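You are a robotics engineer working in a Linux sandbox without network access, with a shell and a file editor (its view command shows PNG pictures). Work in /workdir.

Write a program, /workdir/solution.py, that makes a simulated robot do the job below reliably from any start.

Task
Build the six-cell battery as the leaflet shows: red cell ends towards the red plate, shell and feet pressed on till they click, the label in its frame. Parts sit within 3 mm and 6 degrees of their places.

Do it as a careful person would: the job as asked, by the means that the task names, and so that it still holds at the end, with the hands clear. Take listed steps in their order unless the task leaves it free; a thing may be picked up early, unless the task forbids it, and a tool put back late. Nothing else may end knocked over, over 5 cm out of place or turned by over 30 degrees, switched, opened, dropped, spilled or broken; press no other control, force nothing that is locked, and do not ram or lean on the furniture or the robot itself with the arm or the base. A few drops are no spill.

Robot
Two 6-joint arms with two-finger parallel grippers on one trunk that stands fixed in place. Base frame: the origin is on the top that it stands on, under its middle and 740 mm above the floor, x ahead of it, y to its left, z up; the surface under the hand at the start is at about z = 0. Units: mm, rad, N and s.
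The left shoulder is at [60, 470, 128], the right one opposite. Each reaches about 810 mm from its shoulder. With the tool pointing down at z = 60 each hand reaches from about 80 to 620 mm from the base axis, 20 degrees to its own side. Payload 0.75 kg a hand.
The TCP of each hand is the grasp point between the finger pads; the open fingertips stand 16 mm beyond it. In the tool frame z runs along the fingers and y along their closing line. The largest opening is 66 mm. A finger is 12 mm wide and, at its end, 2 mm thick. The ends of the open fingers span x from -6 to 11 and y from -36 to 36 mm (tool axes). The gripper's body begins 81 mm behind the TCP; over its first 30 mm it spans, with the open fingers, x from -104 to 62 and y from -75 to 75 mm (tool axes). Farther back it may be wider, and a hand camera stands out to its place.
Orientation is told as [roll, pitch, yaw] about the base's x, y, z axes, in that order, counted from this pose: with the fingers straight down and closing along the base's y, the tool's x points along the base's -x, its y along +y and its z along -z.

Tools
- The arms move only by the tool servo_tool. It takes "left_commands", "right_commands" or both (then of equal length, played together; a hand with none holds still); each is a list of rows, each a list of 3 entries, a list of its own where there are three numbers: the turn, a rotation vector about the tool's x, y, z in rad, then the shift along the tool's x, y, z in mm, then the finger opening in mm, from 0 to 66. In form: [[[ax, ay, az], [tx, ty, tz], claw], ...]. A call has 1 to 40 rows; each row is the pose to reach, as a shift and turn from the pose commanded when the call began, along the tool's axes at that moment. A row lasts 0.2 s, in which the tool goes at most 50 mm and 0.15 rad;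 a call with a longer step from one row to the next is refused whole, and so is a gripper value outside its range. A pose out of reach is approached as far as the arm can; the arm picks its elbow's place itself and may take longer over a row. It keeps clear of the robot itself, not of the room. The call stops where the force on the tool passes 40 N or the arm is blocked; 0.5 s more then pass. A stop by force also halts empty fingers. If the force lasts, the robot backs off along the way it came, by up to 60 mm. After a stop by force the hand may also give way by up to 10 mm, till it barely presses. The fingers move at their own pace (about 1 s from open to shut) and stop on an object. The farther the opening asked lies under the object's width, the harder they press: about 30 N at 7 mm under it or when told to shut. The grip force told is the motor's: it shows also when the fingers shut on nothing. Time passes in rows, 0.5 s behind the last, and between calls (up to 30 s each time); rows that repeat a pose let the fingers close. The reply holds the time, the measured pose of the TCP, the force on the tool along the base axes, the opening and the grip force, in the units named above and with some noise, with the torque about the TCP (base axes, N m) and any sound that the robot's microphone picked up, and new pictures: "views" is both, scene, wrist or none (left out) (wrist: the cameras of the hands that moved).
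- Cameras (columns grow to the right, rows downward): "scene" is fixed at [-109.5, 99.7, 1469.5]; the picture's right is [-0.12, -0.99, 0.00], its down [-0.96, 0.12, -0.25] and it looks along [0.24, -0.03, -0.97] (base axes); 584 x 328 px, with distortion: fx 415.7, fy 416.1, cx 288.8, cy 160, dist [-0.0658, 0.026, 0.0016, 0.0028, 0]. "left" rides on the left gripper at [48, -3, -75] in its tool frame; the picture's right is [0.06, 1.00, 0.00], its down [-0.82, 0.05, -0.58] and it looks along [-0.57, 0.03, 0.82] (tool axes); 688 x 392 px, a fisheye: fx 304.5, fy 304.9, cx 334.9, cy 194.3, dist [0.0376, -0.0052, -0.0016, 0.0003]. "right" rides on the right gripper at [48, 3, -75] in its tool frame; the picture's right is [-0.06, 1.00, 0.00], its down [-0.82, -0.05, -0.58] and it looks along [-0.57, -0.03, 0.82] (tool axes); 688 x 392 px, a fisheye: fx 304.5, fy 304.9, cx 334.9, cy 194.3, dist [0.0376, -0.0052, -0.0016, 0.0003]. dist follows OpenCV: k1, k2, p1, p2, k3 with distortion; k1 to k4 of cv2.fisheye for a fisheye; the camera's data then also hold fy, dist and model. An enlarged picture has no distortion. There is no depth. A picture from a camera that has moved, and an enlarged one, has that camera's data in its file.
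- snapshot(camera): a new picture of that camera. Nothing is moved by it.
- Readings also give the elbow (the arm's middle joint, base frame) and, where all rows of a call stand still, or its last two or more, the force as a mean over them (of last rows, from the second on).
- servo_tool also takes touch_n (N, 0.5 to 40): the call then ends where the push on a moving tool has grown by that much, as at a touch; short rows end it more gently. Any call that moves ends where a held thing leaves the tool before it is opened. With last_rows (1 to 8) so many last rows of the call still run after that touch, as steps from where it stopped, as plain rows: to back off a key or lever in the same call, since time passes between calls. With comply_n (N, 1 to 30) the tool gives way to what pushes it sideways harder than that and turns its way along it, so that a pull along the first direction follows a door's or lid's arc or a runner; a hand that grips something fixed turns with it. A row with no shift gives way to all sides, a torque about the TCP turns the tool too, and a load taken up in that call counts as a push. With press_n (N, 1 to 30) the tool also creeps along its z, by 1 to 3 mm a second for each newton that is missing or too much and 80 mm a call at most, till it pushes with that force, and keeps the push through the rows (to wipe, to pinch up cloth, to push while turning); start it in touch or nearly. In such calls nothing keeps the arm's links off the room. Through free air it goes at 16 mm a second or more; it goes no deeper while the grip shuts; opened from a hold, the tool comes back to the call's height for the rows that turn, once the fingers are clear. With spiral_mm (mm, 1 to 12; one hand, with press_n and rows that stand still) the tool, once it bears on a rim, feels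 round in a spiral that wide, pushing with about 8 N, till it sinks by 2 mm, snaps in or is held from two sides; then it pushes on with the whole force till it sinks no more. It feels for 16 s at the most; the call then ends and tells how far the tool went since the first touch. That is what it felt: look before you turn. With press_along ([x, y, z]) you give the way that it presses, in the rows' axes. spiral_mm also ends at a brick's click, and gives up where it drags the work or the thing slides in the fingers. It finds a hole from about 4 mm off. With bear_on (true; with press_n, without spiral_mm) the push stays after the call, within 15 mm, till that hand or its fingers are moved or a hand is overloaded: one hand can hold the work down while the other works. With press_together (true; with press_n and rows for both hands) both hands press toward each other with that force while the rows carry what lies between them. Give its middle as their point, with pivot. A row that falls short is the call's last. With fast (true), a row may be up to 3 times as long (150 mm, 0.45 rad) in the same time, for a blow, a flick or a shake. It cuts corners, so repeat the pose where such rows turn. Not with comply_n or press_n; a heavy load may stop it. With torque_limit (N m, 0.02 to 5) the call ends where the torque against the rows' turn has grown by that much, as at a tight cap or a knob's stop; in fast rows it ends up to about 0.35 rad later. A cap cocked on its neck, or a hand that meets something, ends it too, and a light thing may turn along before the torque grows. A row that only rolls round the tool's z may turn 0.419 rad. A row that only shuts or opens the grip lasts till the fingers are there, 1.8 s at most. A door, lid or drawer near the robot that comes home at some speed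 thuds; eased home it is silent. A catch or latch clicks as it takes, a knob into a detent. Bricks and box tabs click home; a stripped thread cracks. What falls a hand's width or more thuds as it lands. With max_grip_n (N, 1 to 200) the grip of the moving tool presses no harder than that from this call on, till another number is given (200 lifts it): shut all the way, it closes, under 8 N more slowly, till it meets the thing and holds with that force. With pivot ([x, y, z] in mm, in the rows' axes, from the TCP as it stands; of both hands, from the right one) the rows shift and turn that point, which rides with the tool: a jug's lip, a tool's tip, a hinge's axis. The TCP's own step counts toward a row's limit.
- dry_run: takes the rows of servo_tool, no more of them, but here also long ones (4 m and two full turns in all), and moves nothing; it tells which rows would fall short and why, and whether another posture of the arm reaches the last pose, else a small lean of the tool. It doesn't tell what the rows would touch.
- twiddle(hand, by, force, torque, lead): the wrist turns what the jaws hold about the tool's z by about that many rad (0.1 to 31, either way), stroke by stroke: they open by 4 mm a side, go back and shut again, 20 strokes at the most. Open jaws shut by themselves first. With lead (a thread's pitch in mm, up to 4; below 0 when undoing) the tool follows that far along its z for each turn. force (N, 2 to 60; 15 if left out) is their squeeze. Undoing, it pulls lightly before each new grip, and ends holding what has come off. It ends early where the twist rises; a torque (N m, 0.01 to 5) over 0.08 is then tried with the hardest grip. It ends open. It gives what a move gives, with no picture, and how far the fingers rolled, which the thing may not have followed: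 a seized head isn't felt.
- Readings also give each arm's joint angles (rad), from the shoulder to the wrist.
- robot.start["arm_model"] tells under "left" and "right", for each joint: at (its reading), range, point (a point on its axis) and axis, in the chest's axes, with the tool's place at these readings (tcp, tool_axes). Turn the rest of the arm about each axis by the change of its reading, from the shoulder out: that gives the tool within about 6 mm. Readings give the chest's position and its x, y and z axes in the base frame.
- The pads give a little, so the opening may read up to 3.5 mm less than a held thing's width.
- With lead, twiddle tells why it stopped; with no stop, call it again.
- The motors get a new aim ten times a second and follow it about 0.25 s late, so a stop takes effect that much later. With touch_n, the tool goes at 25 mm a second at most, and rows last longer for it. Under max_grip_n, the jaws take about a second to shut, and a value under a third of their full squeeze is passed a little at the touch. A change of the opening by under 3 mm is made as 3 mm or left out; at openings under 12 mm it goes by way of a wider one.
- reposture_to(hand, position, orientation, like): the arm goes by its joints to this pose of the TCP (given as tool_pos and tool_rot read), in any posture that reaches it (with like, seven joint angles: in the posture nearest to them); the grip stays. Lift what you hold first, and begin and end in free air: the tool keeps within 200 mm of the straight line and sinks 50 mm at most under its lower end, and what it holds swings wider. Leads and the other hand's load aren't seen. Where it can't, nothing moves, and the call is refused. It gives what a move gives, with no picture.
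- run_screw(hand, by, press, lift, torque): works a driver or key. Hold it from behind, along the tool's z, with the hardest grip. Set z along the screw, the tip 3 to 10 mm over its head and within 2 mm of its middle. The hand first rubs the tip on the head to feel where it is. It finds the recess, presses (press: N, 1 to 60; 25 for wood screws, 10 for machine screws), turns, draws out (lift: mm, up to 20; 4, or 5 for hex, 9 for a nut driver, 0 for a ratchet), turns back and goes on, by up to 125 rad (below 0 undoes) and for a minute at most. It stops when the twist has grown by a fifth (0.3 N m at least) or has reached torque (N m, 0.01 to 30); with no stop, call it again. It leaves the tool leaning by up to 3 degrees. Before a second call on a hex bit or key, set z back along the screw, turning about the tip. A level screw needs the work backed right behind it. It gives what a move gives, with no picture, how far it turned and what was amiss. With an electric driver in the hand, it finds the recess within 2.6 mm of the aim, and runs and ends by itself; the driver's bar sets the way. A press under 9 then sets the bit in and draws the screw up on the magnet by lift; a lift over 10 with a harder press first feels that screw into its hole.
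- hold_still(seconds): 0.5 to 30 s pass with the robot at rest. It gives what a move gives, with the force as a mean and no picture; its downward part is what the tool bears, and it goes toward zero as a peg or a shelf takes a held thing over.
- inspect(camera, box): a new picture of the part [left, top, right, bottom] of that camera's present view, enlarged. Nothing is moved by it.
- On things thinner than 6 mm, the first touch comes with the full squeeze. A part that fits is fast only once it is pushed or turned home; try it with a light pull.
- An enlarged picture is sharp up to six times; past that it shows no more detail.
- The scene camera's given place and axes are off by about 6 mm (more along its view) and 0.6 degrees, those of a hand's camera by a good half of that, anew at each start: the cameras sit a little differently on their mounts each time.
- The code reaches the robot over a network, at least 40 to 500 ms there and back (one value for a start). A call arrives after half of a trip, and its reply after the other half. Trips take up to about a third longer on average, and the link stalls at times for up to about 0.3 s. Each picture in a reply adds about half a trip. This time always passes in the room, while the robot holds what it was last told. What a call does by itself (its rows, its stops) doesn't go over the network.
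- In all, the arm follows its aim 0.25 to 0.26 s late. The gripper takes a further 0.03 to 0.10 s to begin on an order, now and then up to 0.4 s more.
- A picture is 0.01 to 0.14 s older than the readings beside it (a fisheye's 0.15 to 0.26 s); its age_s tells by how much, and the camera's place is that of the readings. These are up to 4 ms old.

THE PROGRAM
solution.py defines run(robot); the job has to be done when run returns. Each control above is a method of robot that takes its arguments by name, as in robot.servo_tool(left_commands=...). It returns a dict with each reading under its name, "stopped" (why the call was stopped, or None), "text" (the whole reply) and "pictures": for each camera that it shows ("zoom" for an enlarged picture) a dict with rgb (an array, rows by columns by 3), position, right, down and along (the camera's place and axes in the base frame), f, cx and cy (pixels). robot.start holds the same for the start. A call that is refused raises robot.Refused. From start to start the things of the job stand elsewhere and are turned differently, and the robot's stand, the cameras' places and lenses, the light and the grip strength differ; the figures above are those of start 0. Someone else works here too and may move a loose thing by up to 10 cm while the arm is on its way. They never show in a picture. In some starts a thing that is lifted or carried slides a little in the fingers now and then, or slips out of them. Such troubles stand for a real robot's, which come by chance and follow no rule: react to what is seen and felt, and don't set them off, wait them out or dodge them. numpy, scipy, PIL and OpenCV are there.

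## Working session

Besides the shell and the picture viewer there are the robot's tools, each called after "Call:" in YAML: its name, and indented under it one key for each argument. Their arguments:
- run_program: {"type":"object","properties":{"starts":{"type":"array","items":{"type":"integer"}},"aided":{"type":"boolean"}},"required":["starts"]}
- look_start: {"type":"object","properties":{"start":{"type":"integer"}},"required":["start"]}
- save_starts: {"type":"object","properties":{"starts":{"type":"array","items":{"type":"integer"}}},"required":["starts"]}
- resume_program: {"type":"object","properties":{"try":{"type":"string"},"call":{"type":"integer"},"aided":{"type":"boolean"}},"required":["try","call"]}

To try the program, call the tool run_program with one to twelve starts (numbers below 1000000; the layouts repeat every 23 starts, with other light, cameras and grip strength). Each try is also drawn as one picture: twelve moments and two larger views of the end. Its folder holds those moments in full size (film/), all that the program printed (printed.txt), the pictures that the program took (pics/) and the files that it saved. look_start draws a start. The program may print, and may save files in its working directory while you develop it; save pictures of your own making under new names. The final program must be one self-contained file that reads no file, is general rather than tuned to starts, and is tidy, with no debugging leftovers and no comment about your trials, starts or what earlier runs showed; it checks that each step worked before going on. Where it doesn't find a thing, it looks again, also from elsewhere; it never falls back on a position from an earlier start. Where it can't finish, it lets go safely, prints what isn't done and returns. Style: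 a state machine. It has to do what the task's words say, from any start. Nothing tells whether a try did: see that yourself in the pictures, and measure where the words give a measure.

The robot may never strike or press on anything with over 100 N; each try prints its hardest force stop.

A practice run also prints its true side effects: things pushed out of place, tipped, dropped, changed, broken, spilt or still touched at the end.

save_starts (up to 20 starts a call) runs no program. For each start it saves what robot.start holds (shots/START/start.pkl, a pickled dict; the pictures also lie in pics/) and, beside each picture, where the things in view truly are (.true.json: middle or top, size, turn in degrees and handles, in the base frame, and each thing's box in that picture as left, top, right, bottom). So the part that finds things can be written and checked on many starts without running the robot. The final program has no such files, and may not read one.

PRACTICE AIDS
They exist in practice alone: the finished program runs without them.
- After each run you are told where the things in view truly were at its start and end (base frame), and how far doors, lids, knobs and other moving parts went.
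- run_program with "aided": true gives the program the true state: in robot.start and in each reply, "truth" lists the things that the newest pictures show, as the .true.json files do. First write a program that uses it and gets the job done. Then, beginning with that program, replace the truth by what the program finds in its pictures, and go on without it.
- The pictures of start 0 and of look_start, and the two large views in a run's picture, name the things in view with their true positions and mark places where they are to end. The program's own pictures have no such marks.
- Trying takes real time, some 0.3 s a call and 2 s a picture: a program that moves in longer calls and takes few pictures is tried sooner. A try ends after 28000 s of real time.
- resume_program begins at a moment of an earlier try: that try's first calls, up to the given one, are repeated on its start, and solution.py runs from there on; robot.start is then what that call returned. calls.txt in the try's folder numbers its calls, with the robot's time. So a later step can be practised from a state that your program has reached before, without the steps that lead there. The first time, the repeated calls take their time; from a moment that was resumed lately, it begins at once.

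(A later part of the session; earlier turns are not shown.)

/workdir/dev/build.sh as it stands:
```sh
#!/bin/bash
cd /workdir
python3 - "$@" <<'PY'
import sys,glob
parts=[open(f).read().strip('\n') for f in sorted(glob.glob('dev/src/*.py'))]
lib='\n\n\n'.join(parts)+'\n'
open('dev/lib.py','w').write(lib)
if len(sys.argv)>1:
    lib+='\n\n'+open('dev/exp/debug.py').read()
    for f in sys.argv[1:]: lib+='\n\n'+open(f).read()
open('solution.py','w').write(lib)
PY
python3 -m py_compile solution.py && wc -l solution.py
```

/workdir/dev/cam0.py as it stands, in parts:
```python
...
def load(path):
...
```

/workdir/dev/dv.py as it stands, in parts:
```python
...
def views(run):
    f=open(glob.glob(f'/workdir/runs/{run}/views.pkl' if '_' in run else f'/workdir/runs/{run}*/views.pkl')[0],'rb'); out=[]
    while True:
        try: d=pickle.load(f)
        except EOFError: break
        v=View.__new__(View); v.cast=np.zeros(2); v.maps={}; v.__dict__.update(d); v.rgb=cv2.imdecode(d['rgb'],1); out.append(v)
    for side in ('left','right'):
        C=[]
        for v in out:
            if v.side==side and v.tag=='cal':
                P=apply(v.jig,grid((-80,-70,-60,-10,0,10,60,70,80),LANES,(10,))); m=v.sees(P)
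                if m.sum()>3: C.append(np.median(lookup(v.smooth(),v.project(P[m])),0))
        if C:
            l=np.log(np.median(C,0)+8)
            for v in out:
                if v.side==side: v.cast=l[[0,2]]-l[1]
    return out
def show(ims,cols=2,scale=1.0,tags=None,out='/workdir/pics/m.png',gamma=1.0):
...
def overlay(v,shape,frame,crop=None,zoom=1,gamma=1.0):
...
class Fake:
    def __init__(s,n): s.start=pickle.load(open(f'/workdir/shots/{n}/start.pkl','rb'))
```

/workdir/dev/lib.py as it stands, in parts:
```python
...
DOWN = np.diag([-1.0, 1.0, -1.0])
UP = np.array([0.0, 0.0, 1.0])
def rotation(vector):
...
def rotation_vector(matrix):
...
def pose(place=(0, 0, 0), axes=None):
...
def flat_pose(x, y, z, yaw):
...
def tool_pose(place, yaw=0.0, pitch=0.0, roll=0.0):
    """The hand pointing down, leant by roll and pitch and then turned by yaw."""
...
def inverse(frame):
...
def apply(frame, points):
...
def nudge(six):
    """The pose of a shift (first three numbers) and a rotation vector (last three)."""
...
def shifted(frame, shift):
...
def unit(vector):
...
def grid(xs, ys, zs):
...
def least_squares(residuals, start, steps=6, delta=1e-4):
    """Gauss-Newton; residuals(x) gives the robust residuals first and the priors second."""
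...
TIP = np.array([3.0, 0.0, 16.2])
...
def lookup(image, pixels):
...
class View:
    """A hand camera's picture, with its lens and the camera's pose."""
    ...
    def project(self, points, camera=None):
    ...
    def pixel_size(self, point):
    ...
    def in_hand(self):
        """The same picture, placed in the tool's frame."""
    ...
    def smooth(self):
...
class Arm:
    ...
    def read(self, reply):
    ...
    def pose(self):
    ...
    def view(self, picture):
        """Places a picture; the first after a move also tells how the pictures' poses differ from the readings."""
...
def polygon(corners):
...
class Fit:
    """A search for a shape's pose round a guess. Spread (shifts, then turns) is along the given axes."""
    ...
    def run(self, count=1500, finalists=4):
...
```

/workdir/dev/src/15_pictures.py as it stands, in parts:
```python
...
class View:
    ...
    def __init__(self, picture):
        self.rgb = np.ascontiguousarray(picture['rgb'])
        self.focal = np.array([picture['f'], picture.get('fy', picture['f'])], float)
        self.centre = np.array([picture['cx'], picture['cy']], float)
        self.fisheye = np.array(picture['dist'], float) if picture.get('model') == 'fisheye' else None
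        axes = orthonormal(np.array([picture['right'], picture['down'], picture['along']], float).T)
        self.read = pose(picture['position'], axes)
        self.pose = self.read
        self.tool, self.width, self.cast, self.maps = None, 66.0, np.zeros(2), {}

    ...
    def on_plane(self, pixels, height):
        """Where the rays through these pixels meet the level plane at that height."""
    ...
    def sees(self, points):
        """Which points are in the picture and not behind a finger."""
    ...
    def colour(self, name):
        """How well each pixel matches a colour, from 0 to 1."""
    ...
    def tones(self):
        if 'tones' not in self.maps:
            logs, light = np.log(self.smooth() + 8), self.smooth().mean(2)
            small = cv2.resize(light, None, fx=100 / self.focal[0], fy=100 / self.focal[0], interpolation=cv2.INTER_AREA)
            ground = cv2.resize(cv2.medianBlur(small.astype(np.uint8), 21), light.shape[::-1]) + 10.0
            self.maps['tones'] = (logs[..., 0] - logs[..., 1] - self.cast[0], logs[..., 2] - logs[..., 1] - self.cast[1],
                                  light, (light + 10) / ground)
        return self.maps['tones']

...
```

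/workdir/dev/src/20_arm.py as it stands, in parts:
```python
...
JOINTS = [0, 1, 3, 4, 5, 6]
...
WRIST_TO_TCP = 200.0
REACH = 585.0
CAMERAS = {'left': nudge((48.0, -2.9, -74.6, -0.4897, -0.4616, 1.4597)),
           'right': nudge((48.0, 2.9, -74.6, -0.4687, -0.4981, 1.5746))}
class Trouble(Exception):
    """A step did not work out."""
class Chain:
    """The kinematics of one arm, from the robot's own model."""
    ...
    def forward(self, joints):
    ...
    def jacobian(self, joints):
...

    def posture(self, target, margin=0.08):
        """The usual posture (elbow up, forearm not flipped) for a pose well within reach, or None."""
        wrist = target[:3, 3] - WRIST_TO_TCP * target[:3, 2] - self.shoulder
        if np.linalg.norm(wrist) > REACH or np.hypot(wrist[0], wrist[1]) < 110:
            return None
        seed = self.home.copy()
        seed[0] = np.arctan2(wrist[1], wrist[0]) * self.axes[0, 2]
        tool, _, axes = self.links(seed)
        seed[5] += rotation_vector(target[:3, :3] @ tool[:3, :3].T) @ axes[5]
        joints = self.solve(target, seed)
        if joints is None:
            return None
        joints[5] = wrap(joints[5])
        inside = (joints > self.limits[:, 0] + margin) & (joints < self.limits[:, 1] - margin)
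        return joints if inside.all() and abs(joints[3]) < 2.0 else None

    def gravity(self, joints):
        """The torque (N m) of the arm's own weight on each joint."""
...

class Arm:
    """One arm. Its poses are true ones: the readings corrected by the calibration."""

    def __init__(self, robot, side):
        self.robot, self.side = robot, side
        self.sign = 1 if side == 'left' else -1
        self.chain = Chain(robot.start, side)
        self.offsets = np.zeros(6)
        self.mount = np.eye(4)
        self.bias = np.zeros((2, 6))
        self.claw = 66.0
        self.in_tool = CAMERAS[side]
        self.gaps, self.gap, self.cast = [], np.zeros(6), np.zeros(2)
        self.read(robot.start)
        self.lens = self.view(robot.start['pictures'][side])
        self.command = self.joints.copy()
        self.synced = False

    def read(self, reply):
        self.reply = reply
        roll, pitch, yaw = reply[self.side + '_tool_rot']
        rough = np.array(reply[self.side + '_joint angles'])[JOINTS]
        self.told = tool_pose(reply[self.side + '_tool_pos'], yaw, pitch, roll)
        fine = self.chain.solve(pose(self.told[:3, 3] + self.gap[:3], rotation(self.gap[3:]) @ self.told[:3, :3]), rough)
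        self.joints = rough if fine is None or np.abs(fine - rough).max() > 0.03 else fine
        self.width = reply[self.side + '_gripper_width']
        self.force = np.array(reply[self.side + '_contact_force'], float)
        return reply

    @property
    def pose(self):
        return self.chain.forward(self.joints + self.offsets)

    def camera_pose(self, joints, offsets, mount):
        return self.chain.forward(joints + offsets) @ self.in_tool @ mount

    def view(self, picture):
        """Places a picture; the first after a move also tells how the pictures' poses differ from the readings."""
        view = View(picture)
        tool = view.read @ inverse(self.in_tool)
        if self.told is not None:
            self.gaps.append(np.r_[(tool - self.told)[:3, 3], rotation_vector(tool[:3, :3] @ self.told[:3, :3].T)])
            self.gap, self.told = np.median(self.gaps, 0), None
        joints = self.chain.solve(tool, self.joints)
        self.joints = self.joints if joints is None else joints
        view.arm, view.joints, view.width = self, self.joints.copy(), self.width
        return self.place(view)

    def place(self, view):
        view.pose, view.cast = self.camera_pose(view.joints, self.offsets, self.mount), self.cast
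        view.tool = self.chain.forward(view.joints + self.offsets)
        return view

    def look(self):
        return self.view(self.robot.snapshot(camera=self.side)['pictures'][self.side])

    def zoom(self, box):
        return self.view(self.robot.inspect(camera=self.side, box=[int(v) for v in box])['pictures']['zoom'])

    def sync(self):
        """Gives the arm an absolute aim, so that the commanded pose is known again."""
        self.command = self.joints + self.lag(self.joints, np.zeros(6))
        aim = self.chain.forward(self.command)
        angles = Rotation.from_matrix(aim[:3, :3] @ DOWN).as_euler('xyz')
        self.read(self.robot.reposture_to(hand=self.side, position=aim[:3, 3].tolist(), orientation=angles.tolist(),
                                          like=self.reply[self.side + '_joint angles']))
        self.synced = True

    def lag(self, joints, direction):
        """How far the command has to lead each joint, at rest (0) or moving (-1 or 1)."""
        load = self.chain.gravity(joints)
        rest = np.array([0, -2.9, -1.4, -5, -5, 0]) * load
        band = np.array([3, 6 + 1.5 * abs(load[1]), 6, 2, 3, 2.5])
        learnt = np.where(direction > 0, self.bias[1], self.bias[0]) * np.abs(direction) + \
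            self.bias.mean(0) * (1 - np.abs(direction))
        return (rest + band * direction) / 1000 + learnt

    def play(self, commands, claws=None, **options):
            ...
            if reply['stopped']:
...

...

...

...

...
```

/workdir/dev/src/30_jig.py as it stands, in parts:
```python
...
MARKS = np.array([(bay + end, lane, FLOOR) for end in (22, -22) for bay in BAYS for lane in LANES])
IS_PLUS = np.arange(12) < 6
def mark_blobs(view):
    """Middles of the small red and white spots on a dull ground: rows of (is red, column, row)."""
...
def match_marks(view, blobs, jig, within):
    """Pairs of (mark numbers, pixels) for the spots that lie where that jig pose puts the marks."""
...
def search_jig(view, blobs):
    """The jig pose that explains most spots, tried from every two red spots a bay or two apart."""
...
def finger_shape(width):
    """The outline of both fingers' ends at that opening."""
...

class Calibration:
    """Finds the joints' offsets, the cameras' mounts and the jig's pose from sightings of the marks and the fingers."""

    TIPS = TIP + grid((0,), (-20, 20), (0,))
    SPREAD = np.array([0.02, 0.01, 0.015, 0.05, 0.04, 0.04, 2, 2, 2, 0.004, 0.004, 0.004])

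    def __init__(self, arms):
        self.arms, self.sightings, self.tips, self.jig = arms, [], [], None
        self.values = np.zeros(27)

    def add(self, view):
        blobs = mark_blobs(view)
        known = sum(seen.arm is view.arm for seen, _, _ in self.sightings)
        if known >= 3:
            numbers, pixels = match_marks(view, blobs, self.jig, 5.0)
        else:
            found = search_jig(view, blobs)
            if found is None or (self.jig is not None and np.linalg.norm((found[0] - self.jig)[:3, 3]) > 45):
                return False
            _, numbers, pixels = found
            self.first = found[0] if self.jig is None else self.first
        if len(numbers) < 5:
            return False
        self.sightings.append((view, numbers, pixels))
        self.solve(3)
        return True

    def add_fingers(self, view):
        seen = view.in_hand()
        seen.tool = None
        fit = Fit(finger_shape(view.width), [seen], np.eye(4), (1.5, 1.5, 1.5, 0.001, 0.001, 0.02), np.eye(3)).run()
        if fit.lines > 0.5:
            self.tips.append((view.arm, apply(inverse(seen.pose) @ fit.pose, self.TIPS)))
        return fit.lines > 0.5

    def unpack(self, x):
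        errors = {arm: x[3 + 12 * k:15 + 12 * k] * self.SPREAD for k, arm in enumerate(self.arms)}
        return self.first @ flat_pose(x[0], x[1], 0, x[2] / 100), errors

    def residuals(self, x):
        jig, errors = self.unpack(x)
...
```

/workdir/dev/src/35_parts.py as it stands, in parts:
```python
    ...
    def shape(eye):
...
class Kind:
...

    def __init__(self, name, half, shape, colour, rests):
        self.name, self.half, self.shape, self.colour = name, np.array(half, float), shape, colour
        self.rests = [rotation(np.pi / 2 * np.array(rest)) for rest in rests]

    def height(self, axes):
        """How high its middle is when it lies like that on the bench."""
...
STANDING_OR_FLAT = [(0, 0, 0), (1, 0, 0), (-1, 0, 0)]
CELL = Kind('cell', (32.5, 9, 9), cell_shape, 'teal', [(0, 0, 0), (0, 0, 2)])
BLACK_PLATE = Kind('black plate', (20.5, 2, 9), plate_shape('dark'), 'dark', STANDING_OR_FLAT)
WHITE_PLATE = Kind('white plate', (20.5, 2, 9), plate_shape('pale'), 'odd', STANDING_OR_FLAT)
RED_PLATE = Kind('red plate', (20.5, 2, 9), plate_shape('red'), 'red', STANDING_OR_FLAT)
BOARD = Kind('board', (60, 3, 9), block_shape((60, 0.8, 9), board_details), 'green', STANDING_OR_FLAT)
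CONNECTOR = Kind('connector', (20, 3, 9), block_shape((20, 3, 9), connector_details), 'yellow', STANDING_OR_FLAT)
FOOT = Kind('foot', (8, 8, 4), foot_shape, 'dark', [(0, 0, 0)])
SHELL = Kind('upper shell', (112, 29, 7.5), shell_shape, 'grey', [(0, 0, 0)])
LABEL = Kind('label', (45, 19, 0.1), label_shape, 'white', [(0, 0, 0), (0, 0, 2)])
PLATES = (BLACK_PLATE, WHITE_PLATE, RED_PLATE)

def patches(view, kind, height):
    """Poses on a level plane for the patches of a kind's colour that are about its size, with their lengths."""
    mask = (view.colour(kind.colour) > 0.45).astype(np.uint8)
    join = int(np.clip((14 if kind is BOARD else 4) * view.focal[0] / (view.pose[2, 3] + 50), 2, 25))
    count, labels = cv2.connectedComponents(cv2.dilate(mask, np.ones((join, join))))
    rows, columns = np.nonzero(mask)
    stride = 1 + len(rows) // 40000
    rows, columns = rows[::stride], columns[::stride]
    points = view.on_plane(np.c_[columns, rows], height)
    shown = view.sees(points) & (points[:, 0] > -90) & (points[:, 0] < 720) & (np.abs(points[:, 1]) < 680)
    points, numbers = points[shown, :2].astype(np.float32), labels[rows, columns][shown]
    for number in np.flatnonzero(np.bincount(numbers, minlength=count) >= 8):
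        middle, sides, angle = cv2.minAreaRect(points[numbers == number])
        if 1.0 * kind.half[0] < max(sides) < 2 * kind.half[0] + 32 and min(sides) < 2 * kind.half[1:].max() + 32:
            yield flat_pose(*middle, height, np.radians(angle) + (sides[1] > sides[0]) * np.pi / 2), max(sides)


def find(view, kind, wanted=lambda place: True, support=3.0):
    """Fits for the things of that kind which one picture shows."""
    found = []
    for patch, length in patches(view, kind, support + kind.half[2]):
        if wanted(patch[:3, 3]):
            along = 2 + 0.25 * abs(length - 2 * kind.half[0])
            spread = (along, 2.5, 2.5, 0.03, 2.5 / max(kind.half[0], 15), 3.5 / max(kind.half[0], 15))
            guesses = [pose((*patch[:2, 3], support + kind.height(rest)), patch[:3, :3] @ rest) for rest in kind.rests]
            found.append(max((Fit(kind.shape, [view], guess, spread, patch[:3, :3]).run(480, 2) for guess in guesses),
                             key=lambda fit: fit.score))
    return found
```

View /workdir/pics/m.png

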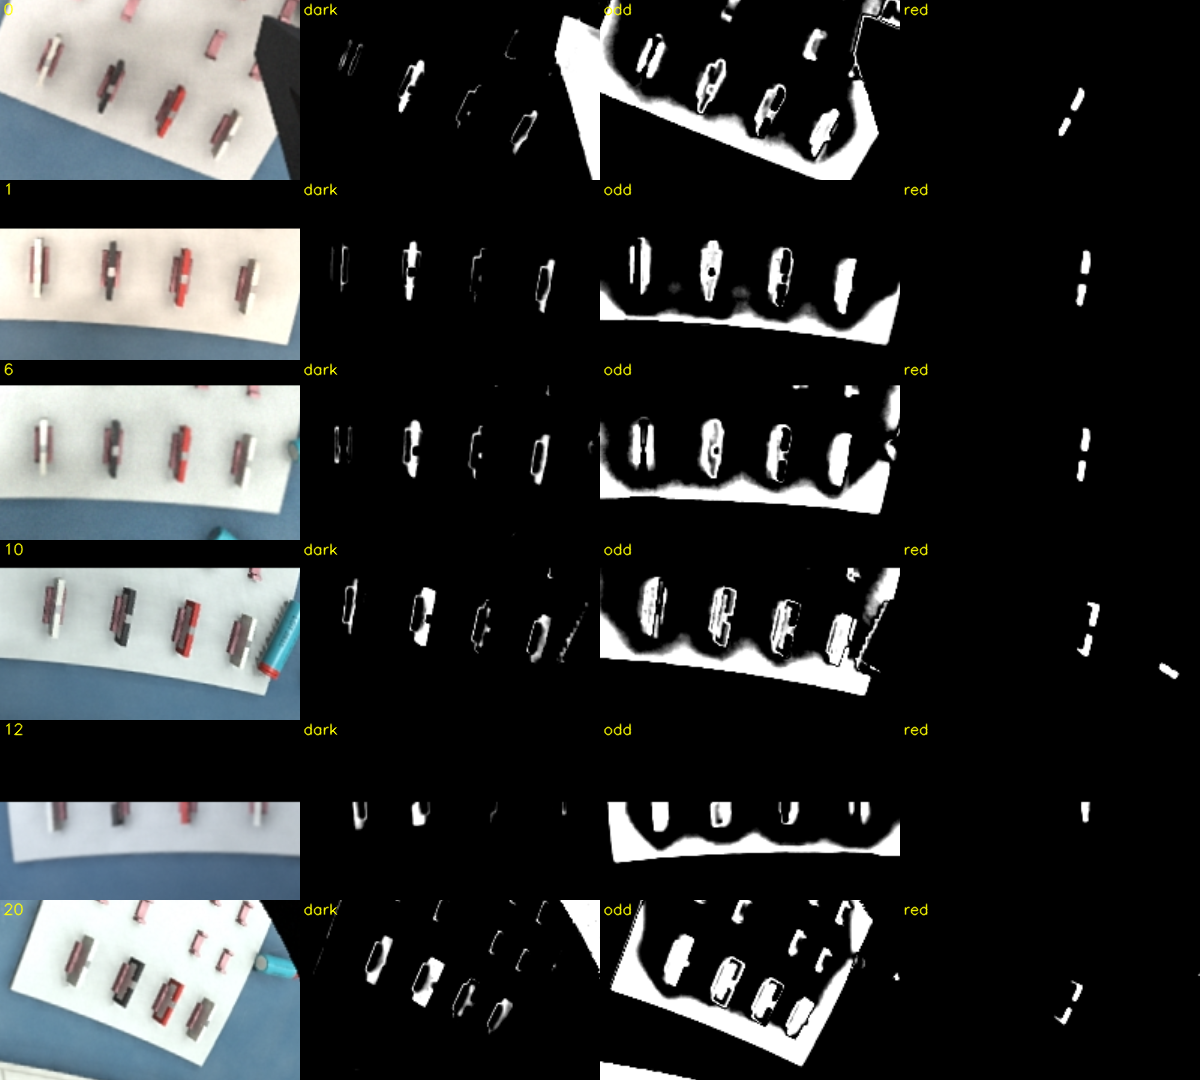

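```bash
cd /workdir/dev; python3 - <<'EOF'
s=open('src/15_pictures.py').read()
s=s.replace('''            small = cv2.resize(light, None, fx=100 / self.focal[0], fy=100 / self.focal[0], interpolation=cv2.INTER_AREA)
            ground = cv2.resize(cv2.medianBlur(small.astype(np.uint8), 21), light.shape[::-1]) + 10.0
''','''            scale = self.height / self.focal[0] / 2
            small = cv2.resize(light, None, fx=scale, fy=scale, interpolation=cv2.INTER_AREA)
            ground = cv2.resize(cv2.medianBlur(small.astype(np.uint8), 21), light.shape[::-1]) + 10.0
''')
s=s.replace("        self.pose = self.read\n","        self.pose, self.height = self.read, max(self.read[2, 3], 100.0)\n")
open('src/15_pictures.py','w').write(s)
s=open('dv.py').read()
s=s.replace("v.__dict__.update(d);","v.__dict__.update(d); v.height=max(v.read[2,3],100);")
open('dv.py','w').write(s)

s=open('src/35_parts.py').read()
a=s.index('def patches')
s=s[:a]+'''def patches(view, kind, height):
    """Poses on a level plane where patches of a kind's colour suggest it; a patch that is too short may be either end."""
    mask = (view.colour(kind.colour) > 0.45).astype(np.uint8)
    scale = view.focal[0] / (view.height + 30 - height)
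    if kind in (SHELL, LABEL):
        mask = cv2.morphologyEx(mask, cv2.MORPH_CLOSE, disc(5 * scale))
        mask = cv2.morphologyEx(mask, cv2.MORPH_OPEN, disc(kind.half[1] * scale))
    count, labels = cv2.connectedComponents(cv2.dilate(mask, disc(kind.gaps * scale)))
    rows, columns = np.nonzero(mask)
    stride = 1 + len(rows) // 40000
    rows, columns = rows[::stride], columns[::stride]
    points = view.on_plane(np.c_[columns, rows], height)
    shown = view.sees(points) & on_bench(points)
    points, numbers = points[shown, :2].astype(np.float32), labels[rows, columns][shown]
    for number in np.flatnonzero(np.bincount(numbers, minlength=count) >= 8):
        middle, sides, angle = cv2.minAreaRect(points[numbers == number])
        lacking = 2 * kind.half[0] - max(sides)
        if -32 < lacking < kind.half[0] and min(sides) < 2 * kind.half[1:].max() + 32:
            patch = flat_pose(*middle, height, np.radians(angle) + (sides[1] > sides[0]) * np.pi / 2)
            for shift in (lacking / 2, -lacking / 2) if abs(lacking) > 16 else (0,):
                yield patch @ pose((shift, 0, 0))


def disc(size):
    size = 2 * int(size / 2) + 1
    return cv2.getStructuringElement(cv2.MORPH_ELLIPSE, (size, size))


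def on_bench(points):
    return (points[..., 0] > -110) & (points[..., 0] < 720) & (np.abs(points[..., 1]) < 670)


def find(view, kind, wanted=lambda place: True, support=3.0):
    """Fits for the things of that kind which one picture shows."""
    found = []
    for patch in patches(view, kind, support + kind.half[2]):
        if wanted(patch[:3, 3]):
            size = max(kind.half[0], 15)
            spread = (3.5, 2.5 + size / 50, 2.5, 0.03, 2.5 / size, 3.5 / size)
            guesses = [pose((*patch[:2, 3], support + kind.height(rest)), patch[:3, :3] @ rest) for rest in kind.rests]
            found.append(max((Fit(kind.shape, [view], guess, spread, patch[:3, :3]).run(480, 2) for guess in guesses),
                             key=lambda fit: fit.score))
    return found
'''
s=s.replace('''    def __init__(self, name, half, shape, colour, rests):
        self.name, self.half, self.shape, self.colour = name, np.array(half, float), shape, colour
''','''    def __init__(self, name, half, shape, colour, rests, gaps=4):
        self.name, self.half, self.shape, self.colour, self.gaps = name, np.array(half, float), shape, colour, gaps
''')
s=s.replace("'dark', STANDING_OR_FLAT)","'dark', STANDING_OR_FLAT, 9)").replace("'odd', STANDING_OR_FLAT)","'odd', STANDING_OR_FLAT, 7)").replace("'red', STANDING_OR_FLAT)","'red', STANDING_OR_FLAT, 11)").replace("'green', STANDING_OR_FLAT)","'green', STANDING_OR_FLAT, 15)")
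s=s.replace("label_shape, 'white', [(0, 0, 0), (0, 0, 2)])","label_shape, 'white', [(0, 0, 0), (0, 0, 2)], 1)").replace("shell_shape, 'grey', [(0, 0, 0)])","shell_shape, 'grey', [(0, 0, 0)], 1)")
open('src/35_parts.py','w').write(s)
EOF
./build.sh; cat > t8.py <<'EOF'
from dv import *
import time
K={'cell':CELL,'black':BLACK_PLATE,'white':WHITE_PLATE,'red':RED_PLATE,'protection':BOARD,'connector':CONNECTOR,'foot':FOOT,'upper':SHELL,'label':LABEL}
if sys.argv[1]!='all': K={k:K[k] for k in sys.argv[1].split(',')}
ALL=pickle.load(open('layouts.pkl','rb'))
R={k:[] for k in K}
for s in map(int,sys.argv[2:]):
    V=[v for v in views(f'013_start{s}') if v.tag=='survey']; T={(t['name'],tuple(t['centre'])):t for v in V for t in v.truth}.values(); J=inverse(V[0].jig); t0=time.time()
    lab=[t for t in ALL[s] if 'label' in t['name']][0]; D=inverse(flat_pose(*lab['centre'],np.radians(lab['yaw']+90)))
    def ok(p):
        if (np.abs(apply(J,p)[:2])<(135,50)).all(): return False
        if p[0]>490 and abs(p[1]-357-V[0].jig[1,3])<250: return False
        if np.hypot(p[0],p[1])<60 or np.hypot(p[0]-60,abs(p[1])-470)<110: return False
        return not (np.abs(apply(D,p)[:2]-(37,0))<(60,65)).all()
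    for k,kind in K.items():
        tr=[t for t in T if k in t['name']]; best=[None]*len(tr); false=[]
        for i,v in enumerate(V):
            for f in find(v,kind,ok if kind is not LABEL else lambda p:True,75 if kind is LABEL else 3):
                d=[np.linalg.norm(f.pose[:2,3]-t['centre'][:2]) for t in tr]; rec=(round(f.score,2),round(f.lines,2),round(f.colours,2),s,i,f.pose)
                if d and min(d)<15:
                    j=np.argmin(d)
                    if best[j] is None or rec[0]>best[j][0][0]: best[j]=(rec,f.pose[:3,3]-tr[j]['centre'])
                else: false.append(rec)
        R[k].append((s,tr,best,false))
    print(s,round(time.time()-t0),end='; ')
pickle.dump(R,open('/tmp/R%s.pkl'%sys.argv[2],'wb'))
EOF
export OMP_NUM_THREADS=1; python3 t8.py black,white,red,upper,label 0 1 6 7 8 10 & python3 t8.py black,white,red,upper,label 11 12 13 17 20 21; wait; echo; python3 t9.py
```

```text
956 solution.py
11 24; 12 27; 13 25; 17 31; 20 21; 21 28; 0 31; 1 29; 6 28; 7 30; 8 29; 10 28; 
black 12 miss [] err [-1.46 -0.98 -4.4 ] [4.18 4.32 1.18] 
  low [(0.83, 0.43, 0.83, 13.0, 1.0), (0.85, 0.42, 0.9, 12.0, 2.0), (0.86, 0.42, 0.89, 0.0, 0.0)] med 0.915 
  false 230 [(0.66, 0.32, 0.69, 20.0, 2.0, 377, 349), (0.65, 0.31, 0.69, 21.0, 7.0, 383, 82), (0.64, 0.29, 0.72, 1.0, 7.0, 378, 111)]
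white 22 miss [(10, [377.0, 365.0, 15.0]), (17, [370.0, 376.0, 15.0])] err [-0.52 -0.55 -3.27] [4.37 2.88 2.15] 
  low [(0.68, 0.34, 0.71, 12.0, 2.0), (0.7, 0.36, 0.69, 7.0, 2.0), (0.71, 0.24, 0.99, 1.0, 4.0)] med 0.805 
  false 1603 [(0.96, 0.49, 1.0, 20.0, 5.0, 291, -250), (0.89, 0.39, 1.0, 0.0, 4.0, 166, 230), (0.89, 0.45, 0.95, 1.0, 9.0, 194, 273)]
red 12 miss [] err [-1.21  0.01 -4.5 ] [4.94 3.29 1.7 ] 
  low [(0.77, 0.38, 0.79, 0.0, 3.0), (0.8, 0.44, 0.74, 7.0, 2.0), (0.8, 0.45, 0.72, 12.0, 2.0)] med 0.87 
  false 60 [(0.76, 0.41, 0.71, 0.0, 0.0, 356, 211), (0.48, 0.18, 0.67, 10.0, 8.0, 255, 305), (0.48, 0.2, 0.67, 21.0, 4.0, 369, 372)]
upper 12 miss [] err [-2.49 -1.31 -6.31] [3.93 3.79 1.69] 
  low [(0.98, 0.68, 0.82, 8.0, 7.0), (1.08, 0.7, 0.78, 6.0, 7.0), (1.09, 0.67, 0.86, 17.0, 6.0)] med 1.15 
  false 139 [(0.88, 0.46, 0.99, 0.0, 7.0, 439, -394), (0.73, 0.33, 0.8, 7.0, 8.0, 511, -261), (0.66, 0.27, 0.82, 0.0, 5.0, 427, -439)]
label 12 miss [] err [-2.21 -0.52  0.68] [4.35 3.34 0.64] 
  low [(1.03, 0.69, 0.72, 7.0, 2.0), (1.08, 0.77, 0.63, 10.0, 2.0), (1.13, 0.73, 0.81, 1.0, 9.0)] med 1.25 
  false 257 [(0.92, 0.68, 0.48, 10.0, 9.0, -59, -537), (0.85, 0.8, 0.18, 13.0, 0.0, 345, 35), (0.84, 0.69, 0.3, 8.0, 9.0, -69, -531)]
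```

```bash
cd /workdir/dev; python3 - <<'EOF'
s=open('src/20_arm.py').read()
a=s.index('class Arm:')
s=s[:a]+'''class Arm:
    """One arm. Its poses are true ones: the readings corrected by the calibration."""

    def __init__(self, robot, side):
        self.robot, self.side = robot, side
        self.sign = 1 if side == 'left' else -1
        self.chain = Chain(robot.start, side)
        self.errors = np.zeros((3, 6))  # the joints' offsets, their gains, and the camera's mount
        self.bias = np.zeros((2, 6))
        self.claw, self.held, self.in_hand = 66.0, None, None
        self.gaps, self.gap, self.cast = [], np.zeros(6), np.zeros(2)
        self.read(robot.start)
        self.lens = self.view(robot.start['pictures'][side])
        self.command, self.synced = self.joints.copy(), False

    # ---- readings and pictures

    def read(self, reply):
        self.reply = reply
        roll, pitch, yaw = reply[self.side + '_tool_rot']
        rough = np.array(reply[self.side + '_joint angles'])[JOINTS]
        self.told = tool_pose(reply[self.side + '_tool_pos'], yaw, pitch, roll)
        fine = self.chain.solve(pose(self.told[:3, 3] + self.gap[:3], rotation(self.gap[3:]) @ self.told[:3, :3]), rough)
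        self.joints = rough if fine is None or np.abs(fine - rough).max() > 0.03 else fine
        self.width = reply[self.side + '_gripper_width']
        self.force = np.array(reply[self.side + '_contact_force'], float)
        return reply

    def true(self, joints, errors=None):
        errors = self.errors if errors is None else errors
        return joints + errors[0] + errors[1] * (joints - self.chain.home)

    def raw(self, joints):
        return self.chain.home + (joints - self.chain.home - self.errors[0]) / (1 + self.errors[1])

    @property
    def pose(self):
        return self.chain.forward(self.true(self.joints))

    @property
    def mount(self):
        return CAMERAS[self.side] @ nudge(self.errors[2])

    def view(self, picture):
        """Places a picture; the first after a move also tells how the pictures' poses differ from the readings."""
        view = View(picture)
        tool = view.read @ inverse(CAMERAS[self.side])
        if self.told is not None:
            self.gaps.append(np.r_[(tool - self.told)[:3, 3], rotation_vector(tool[:3, :3] @ self.told[:3, :3].T)])
            self.gap, self.told = np.median(self.gaps, 0), None
        joints = self.chain.solve(tool, self.joints)
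        self.joints = self.joints if joints is None else joints
        view.arm, view.joints, view.width, view.cast = self, self.joints.copy(), self.width, self.cast
        view.tool = self.pose
        view.pose = view.tool @ self.mount
        return view

    def look(self):
        return self.view(self.robot.snapshot(camera=self.side)['pictures'][self.side])

    def zoom(self, box):
        return self.view(self.robot.inspect(camera=self.side, box=[int(v) for v in box])['pictures']['zoom'])

    def zoom_on(self, points, margin=10.0):
        """An enlarged picture of these points and a margin round them."""
        self.lens.pose = self.pose @ self.mount
        size = np.array(self.lens.rgb.shape[1::-1]) - 1
        pixels = np.clip(self.lens.project(points), 0, size)
        half = np.ptp(pixels, axis=0).max() / 2 + margin / self.lens.pixel_size(points.mean(0))
        half = np.clip(half, size[0] / 12, size[1] / 2)
        middle = np.clip((pixels.min(0) + pixels.max(0)) / 2, half, size - half)
        return self.zoom([*(middle - half), *(middle + half)])

    # ---- motion

    def sync(self):
        """Gives the arm an absolute aim, so that the commanded pose is known again."""
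        self.command = self.joints + self.lag(self.joints, np.zeros(6))
        aim = self.chain.forward(self.command)
        angles = Rotation.from_matrix(aim[:3, :3] @ DOWN).as_euler('xyz')
        self.read(self.robot.reposture_to(hand=self.side, position=aim[:3, 3].tolist(), orientation=angles.tolist(),
                                          like=self.reply[self.side + '_joint angles']))
        self.synced = True

    def lag(self, joints, direction):
        """How far the command has to lead each joint, at rest (0) or moving (-1 or 1)."""
        load = self.chain.gravity(joints)
        rest = np.array([0, -2.9, -1.4, -5, -5, 0]) * load
        band = np.array([3, 6 + 1.5 * abs(load[1]), 6, 2, 3, 2.5])
        learnt = np.where(direction > 0, self.bias[1], self.bias[0]) * np.abs(direction) + \\
            self.bias.mean(0) * (1 - np.abs(direction))
        return (rest + band * direction) / 1000 + learnt

    def play(self, commands, **options):
        """Sends a list of commanded joint angles as rows of servo_tool."""
        if not self.synced:
            self.sync()
        commands = self.paced(commands)
        for first in range(0, len(commands), 40):
            origin = inverse(self.chain.forward(self.command))
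            steps = [origin @ self.chain.forward(joints) for joints in commands[first:first + 40]]
            rows = [[rotation_vector(step[:3, :3]).tolist(), step[:3, 3].tolist(), float(self.claw)] for step in steps]
            reply = self.read(self.robot.servo_tool(**{self.side + '_commands': rows}, **options))
            self.command = commands[first + len(rows) - 1]
            if reply['stopped']:
                self.synced = False
                raise Trouble(reply['stopped'])
        return reply

    def paced(self, commands):
        """Splits steps that are too long for one row."""
        result, last = [], self.command
        for joints in commands:
            step = inverse(self.chain.forward(last)) @ self.chain.forward(joints)
            size = max(np.linalg.norm(step[:3, 3]) / 45, np.linalg.norm(rotation_vector(step[:3, :3])) / 0.13)
            count = max(1, int(np.ceil(size)))
            result += [last + (joints - last) * (k + 1) / count for k in range(count)]
            last = joints
        return result

    def follow(self, path, free=True):
        """Runs along true joint angles, with the command leading by what friction holds back."""
        path = [self.raw(joints) for joints in path]
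        before, commands = self.joints, []
        for joints in path:
            moving = np.abs(joints - before) > 0.0012
            direction = np.where(moving, np.sign(joints - before), 0)
            before = np.where(moving, joints, before)
            commands.append(joints + self.lag(joints, direction))
        self.play(commands + [commands[-1], path[-1] + self.lag(path[-1], 0.3 * direction)])
        if np.linalg.norm((self.chain.forward(path[-1]) - self.chain.forward(self.joints))[:3, 3]) > 12:
            self.synced = False
            raise Trouble('the %s arm fell short' % self.side)
        if free:
            miss = np.clip(path[-1] - self.joints, -0.008, 0.008)
            for j in np.flatnonzero(direction):
                self.bias[int(direction[j] > 0), j] += 0.3 * miss[j]
            self.bias = np.clip(self.bias, -0.015, 0.015)

    def line(self, target, step=30.0, start=None):
        """True joint angles along the straight way to target; the wrist turns the way its range allows."""
        first = self.true(self.joints) if start is None else start
        last = self.chain.posture(target, 0.0)
        if last is None:
            raise Trouble('a pose is out of reach of the %s arm' % self.side)
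        origin = self.chain.forward(first)
        length = np.linalg.norm(target[:3, 3] - origin[:3, 3])
        turn = np.abs((last - first)[3:]).sum() + abs(last[0] - first[0])
        count = max(1, int(np.ceil(max(length / step, turn / 0.16))))
        path = []
        for k in range(1, count + 1):
            share = k / count
            joints = first + (last - first) * share
            place = origin[:3, 3] + (target[:3, 3] - origin[:3, 3]) * share
            straight = self.chain.solve(pose(place, self.chain.forward(joints)[:3, :3]), joints)
            usable = straight is not None and np.abs(straight - joints).max() < 0.6 and self.chain.allows(straight, 0.0)
            path.append(straight if usable else joints)
        return path

    def move(self, target, step=30.0, free=True):
        self.follow(self.line(target, step), free)

    def settle(self, target, across=0.4, height=1.2, turn=0.008, tries=8):
        """Corrects until the tool is that near to target; the demands ease a little with each try."""
        for attempt in range(tries):
            error = (self.pose - target)[:3, 3]
            twist = np.abs(rotation_vector(self.pose[:3, :3] @ target[:3, :3].T)).max()
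            if max(np.abs(error[:2]).max() / across, abs(error[2]) / height, twist / turn) < 1 + 0.07 * attempt:
                break
            self.move(target, 4.0)

    def above(self, target):
        return (self.pose - target)[2, 3]

    def descend(self, target, step=3.0):
        """Goes down to target in short steps; tells how far above it the tool was held up."""
        stalls = 0
        while self.above(target) > 0.7 and stalls < 2:
            before = self.above(target)
            self.move(shifted(target, UP * max(before - step, 0)), 1.6, free=False)
            stalls = stalls + 1 if before - self.above(target) < 0.25 * min(step, before) else 0
        return self.above(target)

    def push(self, target, force):
        """Leads the command so that the tool, at target's place and its present height, pushes straight down."""
        joints = self.line(shifted(target, UP * self.above(target)))[-1]
        torque = self.chain.jacobian(joints)[1][2] * -force / 1000
        command = self.raw(joints) + self.lag(joints, np.sign(torque) * (np.abs(torque) > 0.3)) + torque / STIFFNESS
        return self.play([command] * 2)

    def grip(self, opening):
        self.claw = float(np.clip(opening, 0, 66))
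        if not self.synced:
            self.sync()
        self.play([self.command] * 2)
'''
s=s.replace('''    def posture(self, target, margin=0.08):
        """The usual posture (elbow up, forearm not flipped) for a pose well within reach, or None."""
        wrist = target[:3, 3] - WRIST_TO_TCP * target[:3, 2] - self.shoulder
        if np.linalg.norm(wrist) > REACH or np.hypot(wrist[0], wrist[1]) < 110:
            return None
''','''    def wrist(self, target):
        return target[:3, 3] - WRIST_TO_TCP * target[:3, 2] - self.shoulder

    def allows(self, joints, spare):
        margin = 0.1 + 0.15 * spare
        return (joints > self.limits[:, 0] + margin).all() and (joints < self.limits[:, 1] - margin).all()

    def posture(self, target, spare=1.0):
        """The usual posture (elbow up, forearm not flipped) for a pose, with some reach to spare; or None."""
        wrist = self.wrist(target)
        if np.linalg.norm(wrist) > REACH - 12 * spare or np.hypot(wrist[0], wrist[1]) < 110 + 15 * spare:
            return None
''')
s=s.replace('''        inside = (joints > self.limits[:, 0] + margin) & (joints < self.limits[:, 1] - margin)
        return joints if inside.all() and abs(joints[3]) < 2.0 else None
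''','''        return joints if self.allows(joints, spare) and abs(joints[3]) < 2.2 else None

    def drawn_in(self, target):
        """That pose, shifted level towards the shoulder as far as it takes to reach it."""
        wrist = self.wrist(target)
        excess = np.hypot(*wrist[:2]) - np.sqrt((REACH - 6) ** 2 - wrist[2] ** 2)
        return shifted(target, -max(excess, 0) * unit(wrist * (1, 1, 0)))
''')
s=s.replace("REACH = 585.0\n","REACH = 592.0\nSTIFFNESS = np.array([60.0, 280.0, 240.0, 40.0, 105.0, 40.0])  # N m per rad\n")
open('src/20_arm.py','w').write(s)

s=open('src/30_jig.py').read()
a=s.index('class Calibration')
s=s[:a]+'''class Calibration:
    """Finds the joints' errors, the cameras' mounts and the jig's pose from sightings of the marks and the fingers."""

    TIPS = TIP + grid((0,), (-20, 20), (0,))
    SPREAD = np.array([(0.02, 0.01, 0.015, 0.05, 0.04, 0.04), (0.006,) * 6, (2, 2, 2, 0.004, 0.004, 0.004)])

    def __init__(self, arms):
        self.arms, self.jig, self.first = arms, None, None
        self.sightings, self.tips, self.tints = ({arm: [] for arm in arms} for _ in range(3))
        self.values, self.misses = np.zeros(3 + 18 * len(arms)), {}

    def add(self, view):
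        """Takes in the marks that a picture shows, and the tint of the grey floor between them."""
        arm, blobs = view.arm, mark_blobs(view)
        if len(self.sightings[arm]) >= 3:
            numbers, pixels = match_marks(view, blobs, self.jig, 5.0)
        else:
            found = search_jig(view, blobs)
            if found is None or (self.jig is not None and np.linalg.norm((found[0] - self.jig)[:3, 3]) > 60):
                return False
            _, numbers, pixels = found
            self.first = found[0] if self.first is None else self.first
        if len(numbers) < 4:
            return False
        view.maps = {}
        self.sightings[arm].append((view, numbers, pixels))
        self.solve(3)
        floor = apply(self.jig, MARKS[numbers] - np.outer(np.where(IS_PLUS[numbers], 12, -12), (1, 0, 0)))
        logs = np.log(lookup(view.smooth(), view.project(floor, self.camera(view, arm.errors))) + 8)
        self.tints[arm] += list(logs[:, [0, 2]] - logs[:, [1]])
        arm.cast = np.median(self.tints[arm], 0)
        return True

    def add_fingers(self, view):
        seen = view.in_hand()
        seen.tool = None
        fit = Fit(finger_shape(view.width), [seen], np.eye(4), (1.5, 1.5, 1.5, 0.001, 0.001, 0.02), np.eye(3)).run()
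        if fit.lines > 0.5:
            self.tips[view.arm].append(apply(inverse(seen.pose) @ fit.pose, self.TIPS))
        return fit.lines > 0.5

    @staticmethod
    def camera(view, errors):
        return view.arm.chain.forward(view.arm.true(view.joints, errors)) @ CAMERAS[view.arm.side] @ nudge(errors[2])

    def unpack(self, x):
        return self.first @ flat_pose(x[0], x[1], 0, x[2] / 100), x[3:].reshape(-1, 3, 6) * self.SPREAD

    def residuals(self, x):
        jig, errors = self.unpack(x)
        marks, misses, priors = apply(jig, MARKS), [], [x[:3] / 50, x[3:]]
        for arm, error in zip(self.arms, errors):
            key = (arm, jig.tobytes(), error.tobytes())
            if key not in self.misses:
                self.misses[key] = [view.project(marks[numbers], self.camera(view, error)) - pixels
                                    for view, numbers, pixels in self.sightings[arm]]
            misses += self.misses[key]
            priors += [np.ravel(apply(CAMERAS[arm.side] @ nudge(error[2]), tips) - self.TIPS) / 0.15 for tips in self.tips[arm]]
        return np.concatenate(misses).ravel() / 0.4, np.concatenate(priors)

    def solve(self, steps=6):
        self.misses = {}
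        self.values = least_squares(self.residuals, self.values, steps)
        self.jig, errors = self.unpack(self.values)
        for arm, error in zip(self.arms, errors):
            arm.errors = error
'''
open('src/30_jig.py','w').write(s)
EOF
cat > t18.py <<'EOF'
from dv import *
def sheet(lean,L=297):
    up=np.array([np.sin(lean),0,np.cos(lean)])
    def shape(eye): return polygon([(0,-210,1),(0,210,1),up*L+(0,210,0),up*L+(0,-210,0)]),[]
    return shape
for s in (0,1,11,12,13,20):
    V=[v for v in views(f'013_start{s}') if v.tag=='survey' and v.side=='left']; y0=V[0].jig[1,3]
    f=Fit(sheet(.45),V,flat_pose(490,357+y0,0,0),(15,25,2,.005,.08,.05)).run(); print(s,V[0].jig[:2,3],round(f.score,2),len(f.views),f.pose[:3,3],rotation_vector(f.pose[:3,:3]))
show([overlay(v,sheet(.45),f.pose) for v in f.views[:4]],2,.8)
EOF
./build.sh; python3 t18.py
```

```text
1016 solution.py
0 [ 277.07 -105.43] 0.56 3 [493.42 205.75   6.9 ] [ 0.01  0.02 -0.02]
1 [ 274.45 -101.32] 0.63 3 [490.55 176.63   0.68] [ 0.   -0.04  0.01]
11 [275.08  99.88] 0.61 2 [495.52 399.02   3.36] [-0.    0.01 -0.01]
12 [264.74  -0.19] 0.57 3 [481.68 357.93   1.06] [ 0.    0.01 -0.  ]
13 [274.59 100.42] 0.53 2 [481.05 417.09   1.3 ] [ 0.    0.08 -0.05]
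20 [277.34 101.29] 0.58 2 [489.32 386.83   1.17] [ 0.    0.04 -0.05]
```

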